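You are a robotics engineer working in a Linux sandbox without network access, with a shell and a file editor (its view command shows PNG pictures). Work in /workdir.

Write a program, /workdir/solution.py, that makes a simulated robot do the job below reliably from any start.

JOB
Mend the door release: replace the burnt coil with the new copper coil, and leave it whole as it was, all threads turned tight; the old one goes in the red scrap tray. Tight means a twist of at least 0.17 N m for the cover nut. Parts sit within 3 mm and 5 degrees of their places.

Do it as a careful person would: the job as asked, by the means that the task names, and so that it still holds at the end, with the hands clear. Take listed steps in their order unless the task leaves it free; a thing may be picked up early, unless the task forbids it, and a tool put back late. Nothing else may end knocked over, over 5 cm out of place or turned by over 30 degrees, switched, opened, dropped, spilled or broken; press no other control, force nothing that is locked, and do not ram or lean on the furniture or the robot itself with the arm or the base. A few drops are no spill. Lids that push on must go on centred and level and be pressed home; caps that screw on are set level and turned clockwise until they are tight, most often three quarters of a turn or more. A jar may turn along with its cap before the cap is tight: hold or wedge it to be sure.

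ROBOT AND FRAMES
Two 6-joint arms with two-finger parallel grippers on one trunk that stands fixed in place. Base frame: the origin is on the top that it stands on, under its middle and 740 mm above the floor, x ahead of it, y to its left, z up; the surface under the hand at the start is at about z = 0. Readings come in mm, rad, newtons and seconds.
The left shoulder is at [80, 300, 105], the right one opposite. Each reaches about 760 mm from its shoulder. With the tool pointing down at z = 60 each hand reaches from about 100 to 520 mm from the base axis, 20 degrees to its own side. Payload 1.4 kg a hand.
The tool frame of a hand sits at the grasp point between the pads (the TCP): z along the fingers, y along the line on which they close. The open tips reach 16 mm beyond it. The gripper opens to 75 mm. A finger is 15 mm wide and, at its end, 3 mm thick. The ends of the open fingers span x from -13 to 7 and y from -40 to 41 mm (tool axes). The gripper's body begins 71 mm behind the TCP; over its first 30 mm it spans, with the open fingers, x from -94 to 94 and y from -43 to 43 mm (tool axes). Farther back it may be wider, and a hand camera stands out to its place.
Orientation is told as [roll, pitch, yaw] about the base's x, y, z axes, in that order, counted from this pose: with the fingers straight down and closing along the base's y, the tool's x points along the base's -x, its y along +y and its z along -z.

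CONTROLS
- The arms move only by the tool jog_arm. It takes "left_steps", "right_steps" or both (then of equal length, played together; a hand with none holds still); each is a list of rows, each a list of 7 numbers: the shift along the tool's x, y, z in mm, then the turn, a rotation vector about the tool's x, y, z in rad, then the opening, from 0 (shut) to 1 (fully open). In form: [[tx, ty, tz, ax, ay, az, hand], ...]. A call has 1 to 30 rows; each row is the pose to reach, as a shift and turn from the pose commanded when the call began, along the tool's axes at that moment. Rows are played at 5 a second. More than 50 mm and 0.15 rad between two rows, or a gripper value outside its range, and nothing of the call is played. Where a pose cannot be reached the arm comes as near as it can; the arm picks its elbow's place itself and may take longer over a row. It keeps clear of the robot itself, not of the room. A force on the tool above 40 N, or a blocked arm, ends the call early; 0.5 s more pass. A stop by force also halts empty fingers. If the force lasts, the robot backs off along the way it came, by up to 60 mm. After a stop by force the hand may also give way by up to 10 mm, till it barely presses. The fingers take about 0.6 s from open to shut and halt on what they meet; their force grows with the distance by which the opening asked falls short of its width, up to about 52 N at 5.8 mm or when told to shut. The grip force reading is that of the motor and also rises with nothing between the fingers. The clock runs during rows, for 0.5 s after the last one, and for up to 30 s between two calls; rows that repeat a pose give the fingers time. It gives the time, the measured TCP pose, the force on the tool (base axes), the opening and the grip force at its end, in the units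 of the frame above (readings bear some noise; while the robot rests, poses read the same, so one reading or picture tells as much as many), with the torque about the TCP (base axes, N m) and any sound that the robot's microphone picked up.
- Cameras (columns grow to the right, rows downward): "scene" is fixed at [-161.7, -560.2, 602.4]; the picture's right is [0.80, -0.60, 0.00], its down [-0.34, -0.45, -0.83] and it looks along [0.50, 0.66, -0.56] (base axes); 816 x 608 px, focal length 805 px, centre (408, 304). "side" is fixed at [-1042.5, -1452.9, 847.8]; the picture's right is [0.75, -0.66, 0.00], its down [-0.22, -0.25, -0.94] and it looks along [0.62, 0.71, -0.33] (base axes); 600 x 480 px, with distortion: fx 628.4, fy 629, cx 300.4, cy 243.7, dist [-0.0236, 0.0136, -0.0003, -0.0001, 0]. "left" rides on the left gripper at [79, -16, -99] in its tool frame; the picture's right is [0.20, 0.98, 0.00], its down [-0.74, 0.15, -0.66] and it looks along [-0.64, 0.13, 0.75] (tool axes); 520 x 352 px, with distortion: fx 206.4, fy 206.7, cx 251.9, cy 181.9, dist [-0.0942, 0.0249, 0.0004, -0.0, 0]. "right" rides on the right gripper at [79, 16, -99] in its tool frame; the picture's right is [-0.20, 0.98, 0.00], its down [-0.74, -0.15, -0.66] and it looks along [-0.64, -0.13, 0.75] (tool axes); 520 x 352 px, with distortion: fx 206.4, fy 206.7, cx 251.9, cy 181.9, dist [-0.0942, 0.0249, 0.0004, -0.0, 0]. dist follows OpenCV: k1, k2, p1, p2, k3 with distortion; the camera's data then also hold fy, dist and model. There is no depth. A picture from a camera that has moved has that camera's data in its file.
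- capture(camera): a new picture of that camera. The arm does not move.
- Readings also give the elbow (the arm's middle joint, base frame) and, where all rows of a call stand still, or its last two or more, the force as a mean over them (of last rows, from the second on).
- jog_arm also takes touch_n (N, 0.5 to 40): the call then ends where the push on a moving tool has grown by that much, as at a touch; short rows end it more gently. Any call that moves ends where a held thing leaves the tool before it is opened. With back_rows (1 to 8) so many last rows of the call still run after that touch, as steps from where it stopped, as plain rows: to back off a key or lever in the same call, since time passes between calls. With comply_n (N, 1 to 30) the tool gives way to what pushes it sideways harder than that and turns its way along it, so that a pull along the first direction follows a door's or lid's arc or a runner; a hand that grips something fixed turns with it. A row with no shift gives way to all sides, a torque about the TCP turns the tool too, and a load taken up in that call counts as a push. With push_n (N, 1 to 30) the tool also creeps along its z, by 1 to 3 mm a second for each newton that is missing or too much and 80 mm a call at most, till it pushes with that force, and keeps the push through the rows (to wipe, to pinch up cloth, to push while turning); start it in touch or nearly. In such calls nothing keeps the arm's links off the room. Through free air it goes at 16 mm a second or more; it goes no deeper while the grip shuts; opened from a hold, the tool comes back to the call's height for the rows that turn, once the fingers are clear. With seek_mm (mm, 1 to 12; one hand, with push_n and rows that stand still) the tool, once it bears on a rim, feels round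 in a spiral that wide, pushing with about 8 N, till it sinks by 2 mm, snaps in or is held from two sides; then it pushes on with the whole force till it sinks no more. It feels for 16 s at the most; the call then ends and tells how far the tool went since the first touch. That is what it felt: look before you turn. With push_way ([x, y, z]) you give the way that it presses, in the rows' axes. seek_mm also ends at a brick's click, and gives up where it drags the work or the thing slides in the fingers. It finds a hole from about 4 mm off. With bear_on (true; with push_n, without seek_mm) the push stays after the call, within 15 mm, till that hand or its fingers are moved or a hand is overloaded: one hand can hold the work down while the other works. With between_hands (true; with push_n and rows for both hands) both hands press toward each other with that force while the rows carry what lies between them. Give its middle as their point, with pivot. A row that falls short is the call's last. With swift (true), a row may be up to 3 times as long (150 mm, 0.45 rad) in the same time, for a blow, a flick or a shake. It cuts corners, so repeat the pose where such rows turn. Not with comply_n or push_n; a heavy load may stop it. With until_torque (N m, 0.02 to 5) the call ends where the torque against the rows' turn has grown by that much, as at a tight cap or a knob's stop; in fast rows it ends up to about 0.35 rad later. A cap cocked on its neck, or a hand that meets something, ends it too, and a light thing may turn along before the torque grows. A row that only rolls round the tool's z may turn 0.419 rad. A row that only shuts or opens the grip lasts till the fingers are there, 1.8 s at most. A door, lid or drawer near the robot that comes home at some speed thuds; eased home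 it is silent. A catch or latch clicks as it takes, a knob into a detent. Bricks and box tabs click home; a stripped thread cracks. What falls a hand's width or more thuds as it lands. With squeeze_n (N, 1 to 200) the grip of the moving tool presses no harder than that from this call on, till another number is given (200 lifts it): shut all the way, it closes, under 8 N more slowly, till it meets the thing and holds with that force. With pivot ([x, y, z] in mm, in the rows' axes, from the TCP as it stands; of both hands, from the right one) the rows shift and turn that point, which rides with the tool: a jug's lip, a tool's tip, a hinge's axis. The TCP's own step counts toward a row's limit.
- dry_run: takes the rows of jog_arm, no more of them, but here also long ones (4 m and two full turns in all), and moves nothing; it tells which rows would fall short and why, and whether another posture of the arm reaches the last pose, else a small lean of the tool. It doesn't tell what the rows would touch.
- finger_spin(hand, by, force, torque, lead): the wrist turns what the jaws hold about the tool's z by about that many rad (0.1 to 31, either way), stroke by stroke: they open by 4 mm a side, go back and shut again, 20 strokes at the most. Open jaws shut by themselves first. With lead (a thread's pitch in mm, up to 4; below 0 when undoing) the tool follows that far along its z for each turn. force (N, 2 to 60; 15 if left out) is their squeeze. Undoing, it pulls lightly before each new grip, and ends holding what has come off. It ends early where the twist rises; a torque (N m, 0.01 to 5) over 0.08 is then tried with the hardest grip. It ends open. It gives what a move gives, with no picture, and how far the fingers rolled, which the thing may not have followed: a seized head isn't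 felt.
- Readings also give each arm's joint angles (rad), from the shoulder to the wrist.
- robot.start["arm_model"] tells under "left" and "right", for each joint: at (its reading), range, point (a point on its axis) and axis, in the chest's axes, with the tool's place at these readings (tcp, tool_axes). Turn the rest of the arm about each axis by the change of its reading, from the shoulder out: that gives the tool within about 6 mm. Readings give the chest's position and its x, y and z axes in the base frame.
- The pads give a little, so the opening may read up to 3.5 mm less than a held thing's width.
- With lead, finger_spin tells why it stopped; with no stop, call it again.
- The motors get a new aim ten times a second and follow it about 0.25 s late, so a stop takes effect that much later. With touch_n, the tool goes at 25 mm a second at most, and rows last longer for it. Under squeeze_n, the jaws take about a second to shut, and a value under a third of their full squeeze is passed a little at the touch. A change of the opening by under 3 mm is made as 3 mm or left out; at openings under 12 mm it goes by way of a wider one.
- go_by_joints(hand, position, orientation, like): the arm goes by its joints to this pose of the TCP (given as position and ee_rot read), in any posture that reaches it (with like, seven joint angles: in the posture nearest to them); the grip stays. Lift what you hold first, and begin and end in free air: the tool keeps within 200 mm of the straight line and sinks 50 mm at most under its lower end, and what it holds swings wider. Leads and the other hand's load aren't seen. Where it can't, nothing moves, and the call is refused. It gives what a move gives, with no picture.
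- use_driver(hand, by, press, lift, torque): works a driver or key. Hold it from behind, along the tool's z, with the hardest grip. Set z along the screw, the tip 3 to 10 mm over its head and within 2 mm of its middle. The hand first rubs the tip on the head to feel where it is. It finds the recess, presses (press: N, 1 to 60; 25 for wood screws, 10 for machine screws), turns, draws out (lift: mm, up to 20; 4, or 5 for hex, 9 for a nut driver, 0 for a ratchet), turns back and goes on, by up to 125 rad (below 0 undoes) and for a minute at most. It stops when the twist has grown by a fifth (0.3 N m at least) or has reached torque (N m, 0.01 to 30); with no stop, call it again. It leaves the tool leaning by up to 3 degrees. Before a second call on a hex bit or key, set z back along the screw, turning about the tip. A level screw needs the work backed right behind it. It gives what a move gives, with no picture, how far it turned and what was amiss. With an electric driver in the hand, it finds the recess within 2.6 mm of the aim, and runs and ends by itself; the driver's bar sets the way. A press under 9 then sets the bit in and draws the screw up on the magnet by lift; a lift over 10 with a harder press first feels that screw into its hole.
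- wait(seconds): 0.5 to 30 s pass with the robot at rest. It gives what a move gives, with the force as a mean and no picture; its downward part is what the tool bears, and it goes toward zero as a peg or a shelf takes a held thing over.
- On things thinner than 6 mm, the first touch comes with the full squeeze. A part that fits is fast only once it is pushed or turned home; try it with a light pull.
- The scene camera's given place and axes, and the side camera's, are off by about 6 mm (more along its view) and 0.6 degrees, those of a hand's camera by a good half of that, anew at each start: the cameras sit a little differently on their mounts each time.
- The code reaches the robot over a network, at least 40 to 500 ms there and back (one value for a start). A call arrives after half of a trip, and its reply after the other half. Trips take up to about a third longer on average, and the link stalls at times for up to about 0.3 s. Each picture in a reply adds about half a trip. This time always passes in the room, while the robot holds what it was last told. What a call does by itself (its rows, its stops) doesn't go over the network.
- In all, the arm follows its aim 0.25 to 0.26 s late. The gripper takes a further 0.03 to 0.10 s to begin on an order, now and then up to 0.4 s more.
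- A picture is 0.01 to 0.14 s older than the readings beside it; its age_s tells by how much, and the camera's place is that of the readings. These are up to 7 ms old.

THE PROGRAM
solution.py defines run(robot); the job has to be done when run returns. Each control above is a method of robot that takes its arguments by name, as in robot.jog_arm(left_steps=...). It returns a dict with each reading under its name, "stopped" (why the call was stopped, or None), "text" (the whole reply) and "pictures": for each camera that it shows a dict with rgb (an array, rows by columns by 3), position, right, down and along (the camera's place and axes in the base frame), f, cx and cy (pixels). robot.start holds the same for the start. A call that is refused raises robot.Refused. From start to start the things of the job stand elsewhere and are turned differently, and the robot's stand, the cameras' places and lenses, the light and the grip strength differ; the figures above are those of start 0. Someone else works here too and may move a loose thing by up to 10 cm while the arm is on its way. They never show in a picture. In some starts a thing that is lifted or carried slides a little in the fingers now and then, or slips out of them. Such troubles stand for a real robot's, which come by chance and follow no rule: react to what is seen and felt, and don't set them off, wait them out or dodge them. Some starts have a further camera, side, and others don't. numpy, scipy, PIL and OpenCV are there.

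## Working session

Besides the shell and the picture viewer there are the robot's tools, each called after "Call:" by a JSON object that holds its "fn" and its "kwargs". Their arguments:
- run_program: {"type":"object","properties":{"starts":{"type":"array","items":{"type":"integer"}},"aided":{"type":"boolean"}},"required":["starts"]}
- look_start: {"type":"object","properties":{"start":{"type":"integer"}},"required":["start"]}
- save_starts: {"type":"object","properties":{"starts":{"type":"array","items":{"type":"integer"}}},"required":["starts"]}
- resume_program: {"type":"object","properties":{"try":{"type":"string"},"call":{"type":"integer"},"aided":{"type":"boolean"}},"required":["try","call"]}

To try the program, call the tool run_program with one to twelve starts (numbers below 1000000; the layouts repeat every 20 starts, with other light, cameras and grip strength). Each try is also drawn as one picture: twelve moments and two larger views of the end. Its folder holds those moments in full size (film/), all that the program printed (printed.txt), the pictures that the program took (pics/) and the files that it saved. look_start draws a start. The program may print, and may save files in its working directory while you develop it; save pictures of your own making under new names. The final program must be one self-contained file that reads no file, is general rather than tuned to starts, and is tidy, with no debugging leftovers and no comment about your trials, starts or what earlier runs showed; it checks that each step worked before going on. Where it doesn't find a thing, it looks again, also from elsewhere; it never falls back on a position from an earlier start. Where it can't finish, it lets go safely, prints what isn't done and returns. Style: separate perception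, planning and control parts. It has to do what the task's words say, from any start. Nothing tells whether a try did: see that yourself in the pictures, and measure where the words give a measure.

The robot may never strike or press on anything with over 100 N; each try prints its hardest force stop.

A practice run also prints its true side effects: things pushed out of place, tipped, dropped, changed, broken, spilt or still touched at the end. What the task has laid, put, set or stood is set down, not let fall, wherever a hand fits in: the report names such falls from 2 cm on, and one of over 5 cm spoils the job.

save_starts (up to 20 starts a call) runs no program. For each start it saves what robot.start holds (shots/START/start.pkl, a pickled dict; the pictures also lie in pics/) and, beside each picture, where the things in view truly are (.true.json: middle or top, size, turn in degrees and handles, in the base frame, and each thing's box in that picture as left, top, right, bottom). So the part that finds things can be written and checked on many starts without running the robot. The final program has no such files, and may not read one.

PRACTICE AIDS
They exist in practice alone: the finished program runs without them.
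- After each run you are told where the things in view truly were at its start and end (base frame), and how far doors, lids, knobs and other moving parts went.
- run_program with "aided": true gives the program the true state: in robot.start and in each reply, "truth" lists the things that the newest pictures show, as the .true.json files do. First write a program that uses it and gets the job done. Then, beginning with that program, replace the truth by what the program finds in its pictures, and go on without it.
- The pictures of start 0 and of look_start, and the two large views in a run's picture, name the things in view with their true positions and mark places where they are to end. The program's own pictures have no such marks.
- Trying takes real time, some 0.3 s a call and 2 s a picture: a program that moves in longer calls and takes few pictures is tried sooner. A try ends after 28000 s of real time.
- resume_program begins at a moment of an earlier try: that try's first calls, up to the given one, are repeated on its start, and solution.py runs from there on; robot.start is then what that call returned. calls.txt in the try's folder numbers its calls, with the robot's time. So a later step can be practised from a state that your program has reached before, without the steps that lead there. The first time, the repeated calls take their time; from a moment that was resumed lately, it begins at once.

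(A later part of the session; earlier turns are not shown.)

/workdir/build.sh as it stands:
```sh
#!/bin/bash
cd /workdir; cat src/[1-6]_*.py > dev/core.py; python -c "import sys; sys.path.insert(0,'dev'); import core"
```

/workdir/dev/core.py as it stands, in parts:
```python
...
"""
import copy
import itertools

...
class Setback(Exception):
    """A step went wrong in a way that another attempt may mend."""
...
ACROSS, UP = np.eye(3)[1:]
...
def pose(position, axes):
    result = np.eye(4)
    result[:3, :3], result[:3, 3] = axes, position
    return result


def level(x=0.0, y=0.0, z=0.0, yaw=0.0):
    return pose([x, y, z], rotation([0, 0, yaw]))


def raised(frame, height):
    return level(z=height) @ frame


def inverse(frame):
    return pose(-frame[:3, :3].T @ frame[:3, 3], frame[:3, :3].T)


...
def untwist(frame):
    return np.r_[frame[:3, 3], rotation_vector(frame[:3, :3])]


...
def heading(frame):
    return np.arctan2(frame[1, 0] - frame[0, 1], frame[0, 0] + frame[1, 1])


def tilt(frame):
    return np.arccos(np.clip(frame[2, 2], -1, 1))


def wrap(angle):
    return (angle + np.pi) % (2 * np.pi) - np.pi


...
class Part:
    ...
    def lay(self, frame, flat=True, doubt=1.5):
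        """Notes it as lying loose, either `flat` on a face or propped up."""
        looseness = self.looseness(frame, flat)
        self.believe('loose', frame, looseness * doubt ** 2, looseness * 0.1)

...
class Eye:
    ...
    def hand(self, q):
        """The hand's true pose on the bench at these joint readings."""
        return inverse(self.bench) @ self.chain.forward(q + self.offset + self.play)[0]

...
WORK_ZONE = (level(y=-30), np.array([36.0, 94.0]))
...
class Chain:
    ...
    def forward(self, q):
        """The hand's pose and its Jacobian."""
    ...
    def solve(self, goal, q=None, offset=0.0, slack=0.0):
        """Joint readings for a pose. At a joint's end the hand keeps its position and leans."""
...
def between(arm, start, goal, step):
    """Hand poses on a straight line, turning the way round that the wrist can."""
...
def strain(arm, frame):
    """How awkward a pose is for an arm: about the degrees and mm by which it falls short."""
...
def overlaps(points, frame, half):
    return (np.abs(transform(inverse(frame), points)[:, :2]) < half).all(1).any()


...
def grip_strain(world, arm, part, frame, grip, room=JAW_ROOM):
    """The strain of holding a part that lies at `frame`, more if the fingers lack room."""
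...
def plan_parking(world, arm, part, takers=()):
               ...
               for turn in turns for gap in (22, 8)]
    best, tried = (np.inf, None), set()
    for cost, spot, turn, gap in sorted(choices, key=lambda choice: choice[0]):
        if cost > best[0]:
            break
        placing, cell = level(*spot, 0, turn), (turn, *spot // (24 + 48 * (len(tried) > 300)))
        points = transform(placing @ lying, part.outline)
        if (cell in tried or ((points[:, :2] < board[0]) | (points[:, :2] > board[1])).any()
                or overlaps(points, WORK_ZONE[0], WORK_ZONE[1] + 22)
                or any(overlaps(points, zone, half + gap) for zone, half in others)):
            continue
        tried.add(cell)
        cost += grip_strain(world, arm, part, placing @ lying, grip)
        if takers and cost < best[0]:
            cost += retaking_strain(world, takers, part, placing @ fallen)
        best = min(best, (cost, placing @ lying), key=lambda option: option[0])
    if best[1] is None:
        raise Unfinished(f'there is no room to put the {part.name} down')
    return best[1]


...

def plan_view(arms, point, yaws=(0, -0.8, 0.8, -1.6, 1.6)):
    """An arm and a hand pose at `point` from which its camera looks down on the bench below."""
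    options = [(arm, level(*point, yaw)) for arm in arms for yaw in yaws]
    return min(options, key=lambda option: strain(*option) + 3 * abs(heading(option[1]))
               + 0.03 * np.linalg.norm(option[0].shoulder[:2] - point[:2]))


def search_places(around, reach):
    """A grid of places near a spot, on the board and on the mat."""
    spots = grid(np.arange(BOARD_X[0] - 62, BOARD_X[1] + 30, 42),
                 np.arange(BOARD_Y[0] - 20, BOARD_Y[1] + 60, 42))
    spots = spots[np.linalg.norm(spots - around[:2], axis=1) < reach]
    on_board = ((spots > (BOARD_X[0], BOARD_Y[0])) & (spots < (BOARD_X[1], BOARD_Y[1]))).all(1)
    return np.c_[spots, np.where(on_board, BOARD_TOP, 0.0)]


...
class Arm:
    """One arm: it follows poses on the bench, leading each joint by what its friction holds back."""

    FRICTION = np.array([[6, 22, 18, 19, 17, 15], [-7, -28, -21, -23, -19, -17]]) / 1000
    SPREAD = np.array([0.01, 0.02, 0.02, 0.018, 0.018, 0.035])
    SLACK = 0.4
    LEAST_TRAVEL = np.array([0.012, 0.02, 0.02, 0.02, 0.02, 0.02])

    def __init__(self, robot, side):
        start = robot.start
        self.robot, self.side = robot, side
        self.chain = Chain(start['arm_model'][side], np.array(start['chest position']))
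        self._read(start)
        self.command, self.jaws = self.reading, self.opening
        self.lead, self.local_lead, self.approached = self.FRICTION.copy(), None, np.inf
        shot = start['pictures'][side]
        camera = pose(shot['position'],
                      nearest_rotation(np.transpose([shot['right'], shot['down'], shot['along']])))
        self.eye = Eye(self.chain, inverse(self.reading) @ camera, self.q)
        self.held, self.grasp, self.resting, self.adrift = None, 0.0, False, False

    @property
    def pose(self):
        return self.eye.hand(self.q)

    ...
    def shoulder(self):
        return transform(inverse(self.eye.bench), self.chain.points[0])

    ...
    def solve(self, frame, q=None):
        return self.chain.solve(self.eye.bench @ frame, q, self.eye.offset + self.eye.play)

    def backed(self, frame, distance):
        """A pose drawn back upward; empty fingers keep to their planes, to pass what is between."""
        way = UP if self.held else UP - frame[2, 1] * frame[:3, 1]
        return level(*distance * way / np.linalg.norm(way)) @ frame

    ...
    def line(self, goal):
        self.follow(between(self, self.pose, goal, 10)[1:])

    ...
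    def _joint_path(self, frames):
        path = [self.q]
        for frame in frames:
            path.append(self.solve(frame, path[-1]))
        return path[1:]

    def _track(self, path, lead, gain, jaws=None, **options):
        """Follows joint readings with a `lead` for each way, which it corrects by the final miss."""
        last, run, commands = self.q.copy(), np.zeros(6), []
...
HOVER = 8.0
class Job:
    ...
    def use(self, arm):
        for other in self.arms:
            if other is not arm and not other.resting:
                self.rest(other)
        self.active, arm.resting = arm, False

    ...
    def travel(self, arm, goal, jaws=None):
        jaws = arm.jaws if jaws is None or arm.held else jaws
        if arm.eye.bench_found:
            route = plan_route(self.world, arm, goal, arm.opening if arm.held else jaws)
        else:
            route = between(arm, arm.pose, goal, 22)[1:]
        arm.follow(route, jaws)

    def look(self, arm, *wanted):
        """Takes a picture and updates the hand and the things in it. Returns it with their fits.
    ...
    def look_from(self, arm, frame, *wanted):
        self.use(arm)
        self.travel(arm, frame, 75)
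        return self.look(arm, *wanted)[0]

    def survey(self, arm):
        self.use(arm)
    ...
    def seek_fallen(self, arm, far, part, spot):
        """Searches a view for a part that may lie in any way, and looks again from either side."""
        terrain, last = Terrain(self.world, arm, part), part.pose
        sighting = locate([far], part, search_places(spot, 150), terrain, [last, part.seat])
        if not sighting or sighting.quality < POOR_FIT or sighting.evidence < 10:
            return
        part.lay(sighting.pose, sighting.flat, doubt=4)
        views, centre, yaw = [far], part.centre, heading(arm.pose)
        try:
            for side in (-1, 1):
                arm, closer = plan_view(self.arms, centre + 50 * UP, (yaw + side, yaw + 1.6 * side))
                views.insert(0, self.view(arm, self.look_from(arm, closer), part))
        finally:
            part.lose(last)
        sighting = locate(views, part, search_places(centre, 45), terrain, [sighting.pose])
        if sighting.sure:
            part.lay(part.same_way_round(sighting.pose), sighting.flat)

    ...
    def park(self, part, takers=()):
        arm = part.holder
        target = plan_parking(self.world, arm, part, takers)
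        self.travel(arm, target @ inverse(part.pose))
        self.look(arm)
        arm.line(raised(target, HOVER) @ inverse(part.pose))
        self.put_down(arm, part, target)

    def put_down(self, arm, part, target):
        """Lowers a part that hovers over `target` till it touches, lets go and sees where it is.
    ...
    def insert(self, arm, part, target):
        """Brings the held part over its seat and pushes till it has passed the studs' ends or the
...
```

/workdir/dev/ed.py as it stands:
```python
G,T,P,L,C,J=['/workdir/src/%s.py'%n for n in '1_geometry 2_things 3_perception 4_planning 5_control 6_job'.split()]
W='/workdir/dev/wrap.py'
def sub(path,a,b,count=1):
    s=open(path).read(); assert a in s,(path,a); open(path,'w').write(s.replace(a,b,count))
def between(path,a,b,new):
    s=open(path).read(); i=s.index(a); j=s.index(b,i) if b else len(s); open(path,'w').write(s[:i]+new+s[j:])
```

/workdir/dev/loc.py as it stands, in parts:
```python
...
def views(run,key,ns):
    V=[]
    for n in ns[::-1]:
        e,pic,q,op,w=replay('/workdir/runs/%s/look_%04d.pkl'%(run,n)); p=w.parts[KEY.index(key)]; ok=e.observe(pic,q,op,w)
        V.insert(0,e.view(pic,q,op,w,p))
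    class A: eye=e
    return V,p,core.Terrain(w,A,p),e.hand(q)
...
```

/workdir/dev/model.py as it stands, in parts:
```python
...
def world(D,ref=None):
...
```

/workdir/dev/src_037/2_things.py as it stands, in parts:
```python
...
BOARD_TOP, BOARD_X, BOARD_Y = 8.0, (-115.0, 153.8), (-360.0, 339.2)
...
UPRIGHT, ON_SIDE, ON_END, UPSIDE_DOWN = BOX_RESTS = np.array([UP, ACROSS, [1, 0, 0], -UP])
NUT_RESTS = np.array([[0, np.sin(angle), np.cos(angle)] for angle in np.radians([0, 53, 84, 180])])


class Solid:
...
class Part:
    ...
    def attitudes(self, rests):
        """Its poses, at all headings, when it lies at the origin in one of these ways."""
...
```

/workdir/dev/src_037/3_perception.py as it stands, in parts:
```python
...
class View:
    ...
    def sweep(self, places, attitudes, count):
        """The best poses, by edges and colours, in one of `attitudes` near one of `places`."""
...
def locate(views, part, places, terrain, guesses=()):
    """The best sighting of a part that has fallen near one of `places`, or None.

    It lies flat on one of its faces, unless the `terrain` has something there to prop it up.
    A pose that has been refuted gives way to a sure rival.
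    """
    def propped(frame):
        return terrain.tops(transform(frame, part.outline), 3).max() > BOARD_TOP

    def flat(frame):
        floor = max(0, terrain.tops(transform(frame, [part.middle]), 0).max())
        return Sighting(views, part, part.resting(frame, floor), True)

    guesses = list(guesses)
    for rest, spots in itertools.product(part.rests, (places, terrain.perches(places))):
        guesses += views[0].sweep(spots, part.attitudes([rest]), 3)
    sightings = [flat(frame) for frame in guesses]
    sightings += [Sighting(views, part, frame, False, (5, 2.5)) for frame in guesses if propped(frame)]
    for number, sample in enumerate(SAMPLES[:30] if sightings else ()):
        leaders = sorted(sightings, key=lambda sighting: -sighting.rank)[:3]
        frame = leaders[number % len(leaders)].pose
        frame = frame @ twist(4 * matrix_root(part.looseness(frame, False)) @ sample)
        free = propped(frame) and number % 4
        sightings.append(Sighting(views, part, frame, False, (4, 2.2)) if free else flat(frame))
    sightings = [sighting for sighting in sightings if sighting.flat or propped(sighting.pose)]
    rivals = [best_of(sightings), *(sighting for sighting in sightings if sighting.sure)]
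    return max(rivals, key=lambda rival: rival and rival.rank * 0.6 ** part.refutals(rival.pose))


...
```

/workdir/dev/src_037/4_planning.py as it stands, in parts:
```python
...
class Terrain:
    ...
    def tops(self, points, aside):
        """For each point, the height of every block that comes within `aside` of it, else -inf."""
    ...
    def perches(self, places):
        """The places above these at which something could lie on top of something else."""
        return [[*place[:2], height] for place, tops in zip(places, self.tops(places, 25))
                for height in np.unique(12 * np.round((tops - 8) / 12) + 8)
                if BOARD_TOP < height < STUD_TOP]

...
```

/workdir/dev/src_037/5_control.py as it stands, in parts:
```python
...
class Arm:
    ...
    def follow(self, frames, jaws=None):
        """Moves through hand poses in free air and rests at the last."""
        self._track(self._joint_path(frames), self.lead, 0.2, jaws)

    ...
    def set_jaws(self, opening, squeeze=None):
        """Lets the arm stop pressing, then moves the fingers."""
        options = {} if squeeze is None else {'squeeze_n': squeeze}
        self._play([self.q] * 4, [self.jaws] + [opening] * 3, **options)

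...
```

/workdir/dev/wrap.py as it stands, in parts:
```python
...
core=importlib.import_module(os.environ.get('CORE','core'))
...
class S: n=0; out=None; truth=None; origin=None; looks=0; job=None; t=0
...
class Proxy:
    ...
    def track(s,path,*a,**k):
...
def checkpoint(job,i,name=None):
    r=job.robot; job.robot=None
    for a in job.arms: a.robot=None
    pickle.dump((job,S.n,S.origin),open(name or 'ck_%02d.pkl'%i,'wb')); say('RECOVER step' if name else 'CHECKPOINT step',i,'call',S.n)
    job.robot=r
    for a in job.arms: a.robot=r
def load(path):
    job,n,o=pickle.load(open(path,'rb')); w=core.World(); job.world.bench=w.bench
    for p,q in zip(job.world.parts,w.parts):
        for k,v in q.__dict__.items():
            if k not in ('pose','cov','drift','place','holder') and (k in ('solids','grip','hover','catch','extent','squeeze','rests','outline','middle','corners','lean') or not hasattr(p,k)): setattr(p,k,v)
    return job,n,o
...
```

```bash
cd /workdir; PYTHONPATH=dev python3 - <<'E'
from ed import *
# leaning attitudes
sub(T,"""NUT_RESTS = np.array([[0, np.sin(angle), np.cos(angle)] for angle in np.radians([0, 53, 84, 180])])
""","""NUT_RESTS = np.array([[0, np.sin(angle), np.cos(angle)] for angle in np.radians([0, 53, 84, 180])])
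LEANING = np.array([[0.45, 0, 0.893], [0, 0.45, 0.893]])
""")
sub(P,"""    guesses = list(guesses)
    for rest, spots in itertools.product(part.rests, (places, terrain.perches(places))):
        guesses += views[0].sweep(spots, part.attitudes([rest]), 3)
""","""    guesses = list(guesses)
    by_props = places[terrain.tops(places, part.extent.max() / 2).max(1) > BOARD_TOP]
    for rest, spots in [*itertools.product(part.rests, (places, terrain.perches(places))),
                        *itertools.product(LEANING, [by_props])]:
        guesses += views[0].sweep(spots, part.attitudes([rest]), 3)
""")
E
./build.sh; python3 dev/loc.py 037_start236:cover:344 037_start236:cover:352 037_start236:cover:349,346,344 037_start310:cover:591 037_start310:cover:593,591
```

```text
037_start236:cover:344 146s truth ('(-9 47 52)', -91.0, 28)
   ev34 q0.78 free (-8.8 47.8 50.9) up (0.46 -0.01 0.89) z (0.0 0.5 0.9) #79
   ev14 q0.51 free (-16.9 41.1 98.7) up (0.14 0.99 -0.06) z (-1.0 0.1 -0.1) #39
   ev7 q0.54 free (27.1 -112.0 35.6) up (-0.01 0.99 0.16) z (1.0 0.0 0.2) #36
037_start236:cover:352 154s truth ('(-9 47 52)', -91.0, 28)
   ev44 q0.81 free (-9.2 46.8 51.9) up (0.47 -0.01 0.88) z (0.0 0.5 0.9) #49
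   ev10 q0.45 flat (27.2 9.5 35.0) up (0.00 1.00 0.00) z (0.0 1.0 0.0) #11
   ev6 q0.39 free (-3.4 47.7 37.4) up (0.02 0.10 1.00) z (0.1 0.0 1.0) #34
037_start236:cover:349,346,344 45s truth ('(-9 47 52)', -91.0, 28)
   ev142 q0.85 free (-8.6 46.5 52.0) up (0.47 -0.01 0.88) z (0.0 0.5 0.9) #75
   ev29 q0.40 free (-2.7 45.5 39.0) up (-0.11 0.99 0.01) z (-1.0 0.0 0.0) #39
   ev21 q0.38 free (-3.0 41.9 30.7) up (0.03 1.00 0.02) z (-1.0 0.0 0.0) #38
037_start310:cover:591 150s truth ('(-11 45 54)', -47.0, 33)
   ev55 q0.80 free (-10.9 44.0 53.5) up (-0.28 0.46 0.84) z (0.2 0.5 0.8) #74
   ev18 q0.50 free (-27.3 41.0 70.0) up (1.00 -0.02 -0.05) z (-0.7 -0.7 -0.0) #43
   ev12 q0.40 free (-18.0 33.9 35.6) up (-0.00 1.00 -0.05) z (-0.7 -0.7 -0.1) #37
037_start310:cover:593,591 50s truth ('(-11 45 54)', -47.0, 33)
   ev107 q0.83 free (-10.9 44.0 53.6) up (-0.28 0.47 0.84) z (0.2 0.5 0.8) #86
   ev21 q0.44 free (-5.8 50.6 46.1) up (0.12 0.99 -0.01) z (-0.7 -0.7 -0.0) #37
   ev8 q0.36 flat (-14.7 59.6 42.0) up (0.00 1.00 0.00) z (-0.7 -0.7 0.0) #11
```

View /workdir/dev/a.png

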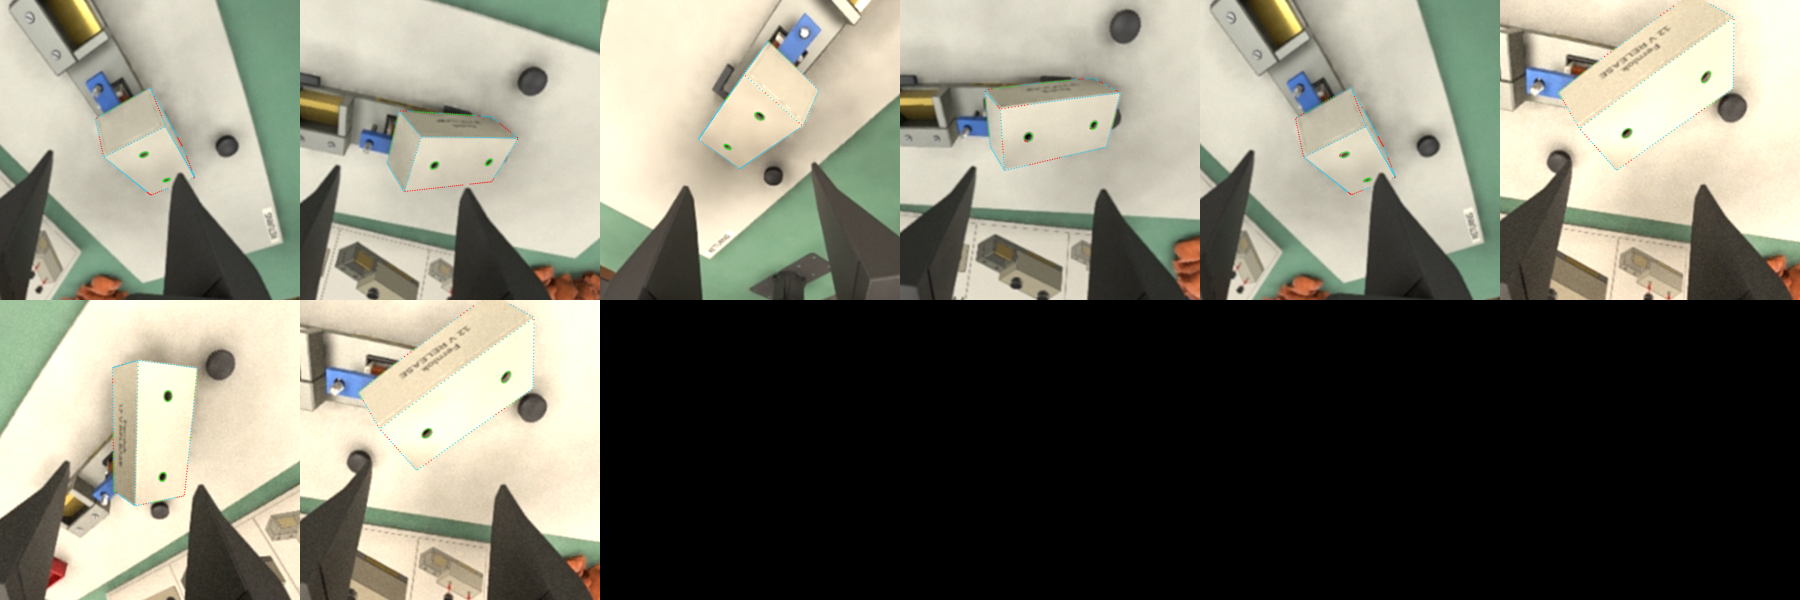

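```bash
cd /workdir; PYTHONPATH=dev python3 - <<'E'
from ed import *
# views from any heading, and goals that went wrong
between(L,"def plan_view(","def search_places",'''def plan_view(arms, point, yaw=0.0):
    """An arm and a hand pose at `point`, near this `yaw`, from which its camera looks down."""
    options = [(arm, level(*point, yaw + 0.7 * turn)) for arm in arms for turn in range(-3, 4)]

    def cost(arm, frame):
        return (strain(arm, frame) + 6 * arm.balks(frame) + 3 * abs(wrap(heading(frame) - yaw))
                + 0.03 * np.linalg.norm(arm.shoulder[:2] - point[:2]))

    return min(options, key=lambda option: cost(*option))


''')
sub(J,"plan_view(self.arms, centre + 50 * UP, (yaw + side, yaw + 1.6 * side))","plan_view(self.arms, centre + 50 * UP, yaw + side)")
sub(L,"""        cost += grip_strain(world, arm, part, placing @ lying, grip)
""","""        cost += grip_strain(world, arm, part, placing @ lying, grip)
        cost += 6 * arm.balks(placing @ lying @ grip)
""")
sub(L,"overlaps(points, WORK_ZONE[0], WORK_ZONE[1] + 22)","overlaps(points, WORK_ZONE[0], WORK_ZONE[1] + (22, 30))")
sub(C,"""        self.held, self.grasp, self.resting, self.adrift = None, 0.0, False, False
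""","""        self.held, self.grasp, self.resting, self.adrift = None, 0.0, False, False
        self.balked = []
""")
sub(C,"""    def backed(self, frame, distance):""","""    @contextlib.contextmanager
    def trying(self, goal):
        \"\"\"Remembers a pose if what is done there goes wrong.\"\"\"
        try:
            yield
        except Setback:
            self.balked.append(goal)
            raise

    def balks(self, frame):
        \"\"\"How often things have gone wrong at about this pose.\"\"\"
        return sum(np.linalg.norm(untwist(inverse(frame) @ other) / np.repeat([40, 0.5], 3)) < 1
                   for other in self.balked)

    def backed(self, frame, distance):""")
sub(C,"""        for frame in frames:
            path.append(self.solve(frame, path[-1]))
        return path[1:]
""","""        for frame in frames:
            path.append(self.solve(frame, path[-1]))
            if tilt(inverse(frame) @ self.eye.hand(path[-1])) > self.MOST_LEAN:
                raise Setback(f'the {self.side} arm does not reach that far')
        return path[1:]
""")
sub(C,"""    SLACK = 0.4
""","""    SLACK, MOST_LEAN = 0.4, 0.8
""")
sub(G,"import copy\n","import contextlib\nimport copy\n")
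sub(J,"""        self.use(arm)
        self.travel(arm, frame, 75)
        return self.look(arm, *wanted)[0]
""","""        self.use(arm)
        with arm.trying(frame):
            self.travel(arm, frame, 75)
        return self.look(arm, *wanted)[0]
""")
sub(J,"""        self.travel(arm, target @ inverse(part.pose))
        self.look(arm)
        arm.line(raised(target, HOVER) @ inverse(part.pose))
        self.put_down(arm, part, target)
""","""        with arm.trying(target @ inverse(part.pose)):
            self.travel(arm, target @ inverse(part.pose))
            self.look(arm)
            arm.line(raised(target, HOVER) @ inverse(part.pose))
            self.put_down(arm, part, target)
""")
sub(W,"""    for p,q in zip(job.world.parts,w.parts):""","""    for a in job.arms:
        if not hasattr(a,'balked'): a.balked=[]
    for p,q in zip(job.world.parts,w.parts):""")
E
./build.sh; awk 'length>104' dev/core.py; python3 - <<'E'
# largest tilt of the hand along level paths in past runs
import sys,pickle,glob; sys.path.insert(0,'/workdir/dev'); import wrap,core,numpy as np
for r in sorted(glob.glob('/workdir/runs/037*')+glob.glob('/workdir/runs/032*')):
    job,n,o=wrap.load(r+'/ck_02.pkl'); ch={a.side:a.chain for a in job.arms}
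    f=open(r+'/track.pkl','rb'); out=[]
    while True:
        try: t=pickle.load(f)
        except EOFError: break
        T=[core.tilt(ch[t[1]].forward(q)[0]) for q in t[2][::2]]+[core.tilt(ch[t[1]].forward(t[2][-1])[0])]
        out.append((round(max(T)-max(T[0],T[-1]),2),round(max(T),2),t[0]))
    print(r[-12:],sorted(out)[-2:], 'steps0-3 max',max(o[1] for o in out if o[2]<20))
E
```

```text
032_start142 [(np.float64(0.01), np.float64(0.19), 364), (np.float64(0.02), np.float64(0.07), 4)] steps0-3 max 0.07
032_start143 [(np.float64(0.02), np.float64(0.06), 11), (np.float64(0.05), np.float64(0.13), 354)] steps0-3 max 0.07
032_start151 [(np.float64(0.02), np.float64(0.12), 266), (np.float64(0.02), np.float64(0.12), 270)] steps0-3 max 0.1
032_start152 [(np.float64(0.02), np.float64(0.03), 19), (np.float64(0.02), np.float64(0.03), 201)] steps0-3 max 0.13
032_start161 [(np.float64(0.01), np.float64(0.07), 183), (np.float64(0.01), np.float64(0.08), 283)] steps0-3 max 0.09
032_start162 [(np.float64(0.02), np.float64(0.08), 272), (np.float64(0.03), np.float64(0.09), 255)] steps0-3 max 0.08
032_start181 [(np.float64(0.01), np.float64(0.06), 218), (np.float64(0.01), np.float64(0.07), 368)] steps0-3 max 0.09
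032_start182 [(np.float64(0.01), np.float64(0.07), 21), (np.float64(0.01), np.float64(0.07), 98)] steps0-3 max 0.07
032_start185 [(np.float64(0.04), np.float64(0.1), 218), (np.float64(0.06), np.float64(0.28), 521)] steps0-3 max 0.08
032_start192 [(np.float64(0.02), np.float64(0.13), 4), (np.float64(0.02), np.float64(0.14), 290)] steps0-3 max 0.13
032_start196 [(np.float64(0.03), np.float64(0.07), 11), (np.float64(0.03), np.float64(0.09), 195)] steps0-3 max 0.07
032_start199 [(np.float64(0.06), np.float64(0.18), 200), (np.float64(0.06), np.float64(0.22), 443)] steps0-3 max 0.06
037_start227 [(np.float64(0.01), np.float64(0.2), 360), (np.float64(0.03), np.float64(0.08), 4)] steps0-3 max 0.12
037_start236 [(np.float64(0.03), np.float64(0.07), 11), (np.float64(0.04), np.float64(0.16), 343)] steps0-3 max 0.07
037_start301 [(np.float64(0.01), np.float64(0.1), 625), (np.float64(0.01), np.float64(0.57), 615)] steps0-3 max 0.09
037_start302 [(np.float64(0.11), np.float64(0.62), 553), (np.float64(0.2), np.float64(0.35), 561)] steps0-3 max 0.07
037_start304 [(np.float64(0.01), np.float64(0.06), 11), (np.float64(0.02), np.float64(0.08), 252)] steps0-3 max 0.06
037_start305 [(np.float64(0.02), np.float64(0.07), 496), (np.float64(0.03), np.float64(0.11), 205)] steps0-3 max 0.08
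037_start309 [(np.float64(0.02), np.float64(0.11), 202), (np.float64(0.02), np.float64(0.12), 381)] steps0-3 max 0.06
037_start310 [(np.float64(0.03), np.float64(0.09), 555), (np.float64(0.03), np.float64(0.09), 557)] steps0-3 max 0.09
037_start312 [(np.float64(0.03), np.float64(0.17), 398), (np.float64(0.04), np.float64(0.06), 349)] steps0-3 max 0.13
037_start313 [(np.float64(0.02), np.float64(0.08), 370), (np.float64(0.09), np.float64(0.16), 232)] steps0-3 max 0.08
037_start317 [(np.float64(0.03), np.float64(0.07), 11), (np.float64(0.03), np.float64(0.19), 237)] steps0-3 max 0.07
037_start318 [(np.float64(0.02), np.float64(0.31), 341), (np.float64(0.02), np.float64(0.62), 265)] steps0-3 max 0.09
```

```bash
cd /workdir; sed -i 's/SLACK, MOST_LEAN = 0.4, 0.8/SLACK, MOST_LEAN = 0.4, 0.6/' src/5_control.py; ./build.sh; cp dev/core.py dev/solution_keep.py
cat > dev/sink.py <<'E'
import sys,time; sys.path.insert(0,'/workdir/dev')
import wrap,numpy as np
from wrap import core,S
from core import level
def cycles(job,robot):
    nut=job.world.nuts[0]; arm=job.active; rng=np.random.default_rng(int(abs(sum(robot.start['left_position']))*1000))
    spots=[(2,103),(0,114),(-80,30),(84,30)]
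    yaw=min((-np.pi/2,np.pi/2),key=lambda y:core.strain(arm,level(0,100,28,y))+core.strain(arm,level(0,0,78,y)))
    spots=[s for s in spots if core.strain(arm,level(*s,28,yaw))<4]
    first=rng.integers(len(spots)); t0=time.time(); print('spots',spots,'yaw',yaw,arm.side)
    def truth():
        t=[t for t in S.truth if t['name']=='cover nut']; t=min(t,key=lambda t:t['centre'][2]); return (np.array(t['centre'])-S.origin).astype(int).tolist(),t['yaw']
    for k in range(400):
        if time.time()-t0>2400: break
        spot=np.array(spots[(first+k//14)%len(spots)])+rng.uniform(-1.5,1.5,2)
        here=nut.pose[:2,3]
        job.travel(arm,level(*here,27.5,yaw-0.07),40); job.look(arm); c,y=truth(); print('POSE',k,c,y,flush=True)
        if c[2]<14: print('SUNK',k,c,y); break
        here=nut.pose[:2,3]
        arm.line(level(*here,27,yaw-0.07)); arm.set_jaws(0,28)
        if not 19<arm.opening<25: print('bad grip',arm.opening); break
        h=100 if np.linalg.norm(spot-here)>20 else 32
        arm.follow([level(*here,z,yaw) for z in np.linspace(30,h,1+int(h>40)*4)]+[level(*(here+(spot-here)*s),h,yaw) for s in np.linspace(0,1,2+int(h>40)*6)]+[level(*spot,z,yaw+0.09) for z in np.linspace(h,26,2+int(h>40)*5)])
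        arm.set_jaws(36); nut.lay(level(*spot,8),doubt=3)
        path=[level(*spot,z,yaw) for z in (50,75,100)]+[level(*spot*s,100,yaw) for s in (.66,.33,0)]+[level(0,0,z,yaw) for z in (88,81,76,72,70,70,76,84,95)]
        arm.follow(path)
def run(robot): wrap.run(robot,upto=5,after=cycles)
E
printf "import sys; sys.path.insert(0,'/workdir/dev')\nimport sink\ndef run(robot):\n    sink.run(robot)\n" > solution.py; python3 -c "import sys; sys.path.insert(0,'dev'); import sink"
```

```text
(no output)
```

Call:
{"fn": "run_program", "kwargs": {"starts": [405,419,416,400,404,410,411,414,417,418], "aided": true}}

```text
start 405: the program ran to its end; ended at 956 s after 393 calls; force stops 0; side effects: none; picture: runs/038_start405/film.png
truly, at the start (base frame, mm): copper coil middle [452.0, 192.0, 22.0], turned -179.0 degrees; release cover middle [335.0, 10.0, 41.0], turned -90.0 degrees; cover nut middle [335.0, 42.0, 70.0], turned -90.0 degrees; cover nut middle [335.0, -22.0, 70.0], turned -90.0 degrees; red scrap tray top [355.0, -265.0, 12.0], turned -90.0 degrees; red scrap tray middle [355.0, -265.0, 22.0], turned -90.0 degrees; orange t-shirt middle [617.0, 433.0, 44.0], its own corners (two of the hem, then the upper outer ends) [[523.0, 425.0, 4.0], [627.0, 452.0, 2.0], [536.0, 304.0, 12.0], [548.0, 492.0, 1.0]], the middle of its top edge [727.0, 401.0, 4.0], 12% lying open; yellow duster middle [617.0, -422.0, 21.0], its own corners [[702.0, -378.0, 1.0], [663.0, -466.0, 1.0], [667.0, -451.0, 3.0], [561.0, -332.0, 1.0]], 22% lying open; release body middle [335.0, -20.0, 40.0], turned -90.0 degrees; repair board middle [355.0, 0.0, 8.0], turned -90.0 degrees; release leaflet middle [626.0, 48.0, 133.0], turned -88.0 degrees
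truly, at the end (base frame, mm): copper coil middle [452.0, 192.0, 22.0], turned -179.0 degrees; release cover middle [336.0, 10.0, 41.0], turned -90.0 degrees; cover nut middle [337.0, 89.0, 16.0], turned -12.0 degrees; cover nut middle [336.0, -22.0, 70.0], turned -90.0 degrees; red scrap tray top [355.0, -265.0, 12.0], turned -90.0 degrees; repair board middle [355.0, 0.0, 8.0], turned -90.0 degrees; release body middle [336.0, -20.0, 40.0], turned -90.0 degrees; red scrap tray middle [355.0, -265.0, 22.0], turned -90.0 degrees; release leaflet middle [626.0, 48.0, 133.0], turned -88.0 degrees; yellow duster middle [617.0, -422.0, 21.0], its own corners [[702.0, -378.0, 1.0], [663.0, -466.0, 1.0], [667.0, -451.0, 3.0], [561.0, -332.0, 1.0]], 22% lying open; orange t-shirt middle [617.0, 433.0, 44.0], its own corners (two of the hem, then the upper outer ends) [[523.0, 425.0, 4.0], [627.0, 452.0, 2.0], [536.0, 304.0, 12.0], [548.0, 492.0, 1.0]], the middle of its top edge [727.0, 401.0, 4.0], 12% lying open
spots [(2, 103), (0, 114), (-80, 30), (84, 30)] yaw -1.5707963267948966 left
POSE 0 [2, 115, 16] 65.0
POSE 1 [-84, 30, 16] 74.0
POSE 2 [-79, 32, 16] 82.0
POSE 3 [-81, 31, 16] 91.0
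POSE 4 [-82, 28, 16] 100.0
POSE 5 [-81, 25, 16] 109.0
POSE 6 [-79, 27, 16] 117.0
POSE 7 [-80, 26, 16] 126.0
POSE 8 [-80, 26, 16] 134.0
POSE 9 [-80, 27, 16] 142.0
POSE 10 [-78, 31, 16] 151.0
POSE 11 [-79, 30, 16] 160.0
POSE 12 [-81, 26, 16] 168.0
POSE 13 [-82, 26, 16] 177.0
POSE 14 [-78, 28, 16] -175.0
POSE 15 [80, 29, 16] -166.0
POSE 16 [85, 26, 16] -157.0
POSE 17 [85, 24, 16] -149.0
POSE 18 [85, 25, 16] -140.0
POSE 19 [86, 28, 16] -132.0
POSE 20 [84, 26, 16] -123.0
POSE 21 [86, 25, 16] -115.0
POSE 22 [85, 26, 16] -107.0
POSE 23 [84, 24, 16] -98.0
POSE 24 [85, 26, 16] -92.0
POSE 25 [84, 24, 16] -85.0
POSE 26 [85, 27, 16] -77.0
POSE 27 [84, 31, 16] -68.0
POSE 28 [85, 29, 16] -60.0
POSE 29 [0, 101, 16] -52.0
POSE 30 [1, 100, 16] -44.0
POSE 31 [1, 100, 16] -36.0
POSE 32 [-1, 100, 16] -28.0
POSE 33 [0, 100, 16] -21.0
POSE 34 [1, 98, 16] -14.0
POSE 35 [0, 96, 16] -8.0
POSE 36 [0, 94, 16] -1.0
POSE 37 [3, 93, 16] 6.0
POSE 38 [2, 91, 16] 13.0
POSE 39 [2, 88, 16] 19.0
bad grip 0.0
OK calls 393 looks 66 t 955.5 real 1378

start 419: the program ran to its end; ended at 1401 s after 606 calls; force stops 1, the hardest at 40 N; side effects: release thumb0 is still touched; picture: runs/038_start419/film.png
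truly, at the start (base frame, mm): copper coil middle [327.0, 312.0, 22.0], turned -102.0 degrees; release cover middle [335.0, 10.0, 41.0], turned -90.0 degrees; cover nut middle [335.0, 42.0, 70.0], turned -90.0 degrees; cover nut middle [335.0, -22.0, 70.0], turned -90.0 degrees; red scrap tray top [355.0, -265.0, 12.0], turned -90.0 degrees; red scrap tray middle [355.0, -265.0, 22.0], turned -90.0 degrees; yellow duster middle [617.0, -422.0, 21.0], its own corners [[702.0, -378.0, 1.0], [663.0, -466.0, 1.0], [667.0, -451.0, 3.0], [561.0, -332.0, 1.0]], 22% lying open; orange t-shirt middle [617.0, 433.0, 44.0], its own corners (two of the hem, then the upper outer ends) [[523.0, 425.0, 4.0], [627.0, 452.0, 2.0], [536.0, 304.0, 12.0], [548.0, 492.0, 1.0]], the middle of its top edge [727.0, 401.0, 4.0], 12% lying open; release body middle [335.0, -20.0, 40.0], turned -90.0 degrees; repair board middle [355.0, 0.0, 8.0], turned -90.0 degrees; release leaflet middle [622.0, -23.0, 133.0], turned -88.0 degrees
truly, at the end (base frame, mm): copper coil middle [327.0, 312.0, 22.0], turned -102.0 degrees; release cover middle [336.0, 9.0, 41.0], turned -90.0 degrees; cover nut middle [333.0, 105.0, 17.0], turned -77.0 degrees; cover nut middle [336.0, -23.0, 70.0], turned -90.0 degrees; red scrap tray top [355.0, -265.0, 12.0], turned -90.0 degrees; repair board middle [355.0, 0.0, 8.0], turned -90.0 degrees; release body middle [336.0, -21.0, 40.0], turned -90.0 degrees; red scrap tray middle [355.0, -265.0, 22.0], turned -90.0 degrees; release leaflet middle [622.0, -23.0, 133.0], turned -88.0 degrees; yellow duster middle [617.0, -422.0, 21.0], its own corners [[702.0, -378.0, 1.0], [663.0, -466.0, 1.0], [667.0, -451.0, 3.0], [561.0, -332.0, 1.0]], 22% lying open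; orange t-shirt middle [617.0, 433.0, 44.0], its own corners (two of the hem, then the upper outer ends) [[523.0, 425.0, 4.0], [627.0, 452.0, 2.0], [536.0, 304.0, 12.0], [548.0, 492.0, 1.0]], the middle of its top edge [727.0, 401.0, 4.0], 12% lying open
 -179.0
POSE 16 [2, 104, 16] -170.0
POSE 17 [2, 103, 16] -163.0
POSE 18 [3, 106, 16] -155.0
POSE 19 [2, 108, 16] -146.0
POSE 20 [3, 107, 16] -139.0
POSE 21 [3, 108, 16] -131.0
POSE 22 [3, 105, 16] -122.0
POSE 23 [4, 107, 16] -114.0
POSE 24 [2, 108, 16] -106.0
POSE 25 [2, 111, 16] -96.0
POSE 26 [0, 111, 16] -87.0
POSE 27 [1, 113, 16] -77.0
POSE 28 [-1, 113, 16] -68.0
POSE 29 [-81, 33, 16] -59.0
POSE 30 [-79, 29, 16] -51.0
POSE 31 [-82, 27, 16] -43.0
POSE 32 [-79, 28, 16] -33.0
POSE 33 [-81, 27, 16] -25.0
POSE 34 [-79, 27, 16] -17.0
POSE 35 [-80, 26, 16] -8.0
POSE 36 [-78, 30, 16] 0.0
POSE 37 [-79, 27, 16] 9.0
POSE 38 [-82, 28, 16] 18.0
POSE 39 [-79, 27, 16] 26.0
POSE 40 [-82, 29, 16] 35.0
POSE 41 [-80, 28, 16] 43.0
POSE 42 [-81, 27, 16] 52.0
POSE 43 [82, 31, 16] 60.0
POSE 44 [84, 26, 16] 69.0
POSE 45 [85, 27, 16] 76.0
POSE 46 [85, 27, 16] 86.0
POSE 47 [85, 30, 16] 95.0
POSE 48 [83, 27, 16] 104.0
POSE 49 [85, 27, 16] 113.0
POSE 50 [85, 25, 16] 121.0
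POSE 51 [86, 24, 16] 131.0
POSE 52 [86, 22, 16] 139.0
POSE 53 [88, 23, 16] 148.0
POSE 54 [85, 27, 16] 156.0
POSE 55 [85, 26, 16] 165.0
POSE 56 [84, 26, 16] 174.0
POSE 57 [0, 103, 16] -177.0
POSE 58 [2, 98, 16] -169.0
POSE 59 [4, 98, 16] -161.0
POSE 60 [2, 97, 16] -154.0
POSE 61 [3, 97, 16] -147.0
POSE 62 [3, 98, 16] -140.0
POSE 63 [1, 98, 16] -134.0
POSE 64 [2, 98, 16] -125.0
POSE 65 [1, 98, 16] -118.0
POSE 66 [1, 99, 16] -111.0
POSE 67 [0, 98, 16] -106.0
POSE 68 [-2, 97, 16] -100.0
POSE 69 [0, 97, 16] -93.0
POSE 70 [0, 95, 16] -87.0
POSE 71 [2, 95, 16] -79.0
Traceback (most recent call last):
  File "/workdir/dev/wrap.py", line 180, in run
    if after: after(job,robot)
              ~~~~~^^^^^^^^^^^
  File "/workdir/dev/sink.py", line 20, in cycles
    arm.line(level(*here,27,yaw-0.07)); arm.set_jaws(0,28)
                                        ~~~~~~~~~~~~^^^^^^
  File "/workdir/dev/core.py", line 1552, in set_jaws
    self._play([self.q] * 4, [self.jaws] + [opening] * 3, **options)
    ~~~~~~~~~~^^^^^^^^^^^^^^^^^^^^^^^^^^^^^^^^^^^^^^^^^^^^^^^^^^^^^^
  File "/workdir/dev/core.py", line 1598, in _play
    if self._interrupted(reply):
       ~~~~~~~~~~~~~~~~~^^^^^^^
  File "/workdir/dev/core.py", line 1620, in _interrupted
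    raise Setback(stopped or f'the {self.side} arm fell short of a pose')
core.Setback: stopped in row 3 (left hand): the force on the tool passed its limit at 40 N (the readings are from after the stop); the commanded pose is now the measured one
FAILED calls 606 looks 94 t 1401.4 real 1916

start 416: the program ran to its end; ended at 1607 s after 706 calls; force stops 0; side effects: none; picture: runs/038_start416/film.png
truly, at the start (base frame, mm): copper coil middle [445.0, 121.0, 22.0], turned -168.0 degrees; release cover middle [335.0, 10.0, 41.0], turned -90.0 degrees; cover nut middle [335.0, 42.0, 70.0], turned -90.0 degrees; cover nut middle [335.0, -22.0, 70.0], turned -90.0 degrees; red scrap tray top [355.0, -265.0, 12.0], turned -90.0 degrees; red scrap tray middle [355.0, -265.0, 22.0], turned -90.0 degrees; yellow duster middle [617.0, -422.0, 21.0], its own corners [[702.0, -378.0, 1.0], [663.0, -466.0, 1.0], [667.0, -451.0, 3.0], [561.0, -332.0, 1.0]], 22% lying open; orange t-shirt middle [617.0, 433.0, 44.0], its own corners (two of the hem, then the upper outer ends) [[523.0, 425.0, 4.0], [627.0, 452.0, 2.0], [536.0, 304.0, 12.0], [548.0, 492.0, 1.0]], the middle of its top edge [727.0, 401.0, 4.0], 12% lying open; release body middle [335.0, -20.0, 40.0], turned -90.0 degrees; repair board middle [355.0, 0.0, 8.0], turned -90.0 degrees; release leaflet middle [618.0, -12.0, 133.0], turned -94.0 degrees
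truly, at the end (base frame, mm): copper coil middle [445.0, 121.0, 22.0], turned -168.0 degrees; release cover middle [336.0, 9.0, 41.0], turned -90.0 degrees; cover nut middle [340.0, 104.0, 16.0], turned 37.0 degrees; cover nut middle [336.0, -23.0, 70.0], turned -90.0 degrees; red scrap tray top [355.0, -265.0, 12.0], turned -90.0 degrees; repair board middle [355.0, 0.0, 8.0], turned -90.0 degrees; release body middle [336.0, -21.0, 40.0], turned -90.0 degrees; red scrap tray middle [355.0, -265.0, 22.0], turned -90.0 degrees; release leaflet middle [618.0, -12.0, 133.0], turned -94.0 degrees; yellow duster middle [617.0, -422.0, 21.0], its own corners [[702.0, -378.0, 1.0], [663.0, -466.0, 1.0], [667.0, -451.0, 3.0], [561.0, -332.0, 1.0]], 22% lying open; orange t-shirt middle [617.0, 433.0, 44.0], its own corners (two of the hem, then the upper outer ends) [[523.0, 425.0, 4.0], [627.0, 452.0, 2.0], [536.0, 304.0, 12.0], [548.0, 492.0, 1.0]], the middle of its top edge [727.0, 401.0, 4.0], 12% lying open
OSE 15 [0, 104, 16] -166.0
POSE 16 [-1, 102, 16] -157.0
POSE 17 [4, 102, 16] -149.0
POSE 18 [1, 102, 16] -141.0
POSE 19 [-1, 103, 16] -133.0
POSE 20 [-1, 103, 16] -124.0
POSE 21 [3, 102, 16] -117.0
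POSE 22 [-1, 101, 16] -108.0
POSE 23 [-3, 101, 16] -100.0
POSE 24 [-3, 101, 16] -93.0
POSE 25 [0, 99, 16] -86.0
POSE 26 [0, 99, 16] -79.0
POSE 27 [-2, 99, 16] -73.0
POSE 28 [-5, 99, 16] -67.0
POSE 29 [-3, 99, 16] -60.0
POSE 30 [2, 102, 16] -53.0
POSE 31 [2, 101, 16] -47.0
POSE 32 [1, 104, 16] -39.0
POSE 33 [2, 106, 16] -31.0
POSE 34 [4, 105, 16] -23.0
POSE 35 [1, 106, 16] -16.0
POSE 36 [4, 107, 16] -8.0
POSE 37 [1, 104, 16] -2.0
POSE 38 [2, 111, 16] 6.0
POSE 39 [0, 108, 16] 14.0
POSE 40 [3, 107, 16] 22.0
POSE 41 [3, 106, 16] 31.0
POSE 42 [2, 107, 16] 39.0
POSE 43 [-82, 29, 16] 48.0
POSE 44 [-82, 25, 16] 57.0
POSE 45 [-80, 22, 16] 65.0
POSE 46 [-80, 25, 16] 73.0
POSE 47 [-82, 28, 16] 81.0
POSE 48 [-83, 30, 16] 90.0
POSE 49 [-80, 27, 16] 98.0
POSE 50 [-80, 27, 16] 107.0
POSE 51 [-80, 27, 16] 116.0
POSE 52 [-81, 27, 16] 125.0
POSE 53 [-81, 26, 16] 133.0
POSE 54 [-81, 28, 16] 142.0
POSE 55 [-82, 30, 16] 150.0
POSE 56 [-81, 30, 16] 159.0
POSE 57 [84, 29, 16] 167.0
POSE 58 [85, 24, 16] 176.0
POSE 59 [84, 26, 16] -176.0
POSE 60 [84, 28, 16] -166.0
POSE 61 [83, 30, 16] -156.0
POSE 62 [85, 21, 16] -148.0
POSE 63 [83, 23, 16] -140.0
POSE 64 [84, 25, 16] -132.0
POSE 65 [86, 24, 16] -123.0
POSE 66 [84, 26, 16] -114.0
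POSE 67 [84, 24, 16] -106.0
POSE 68 [83, 24, 16] -97.0
POSE 69 [85, 25, 16] -91.0
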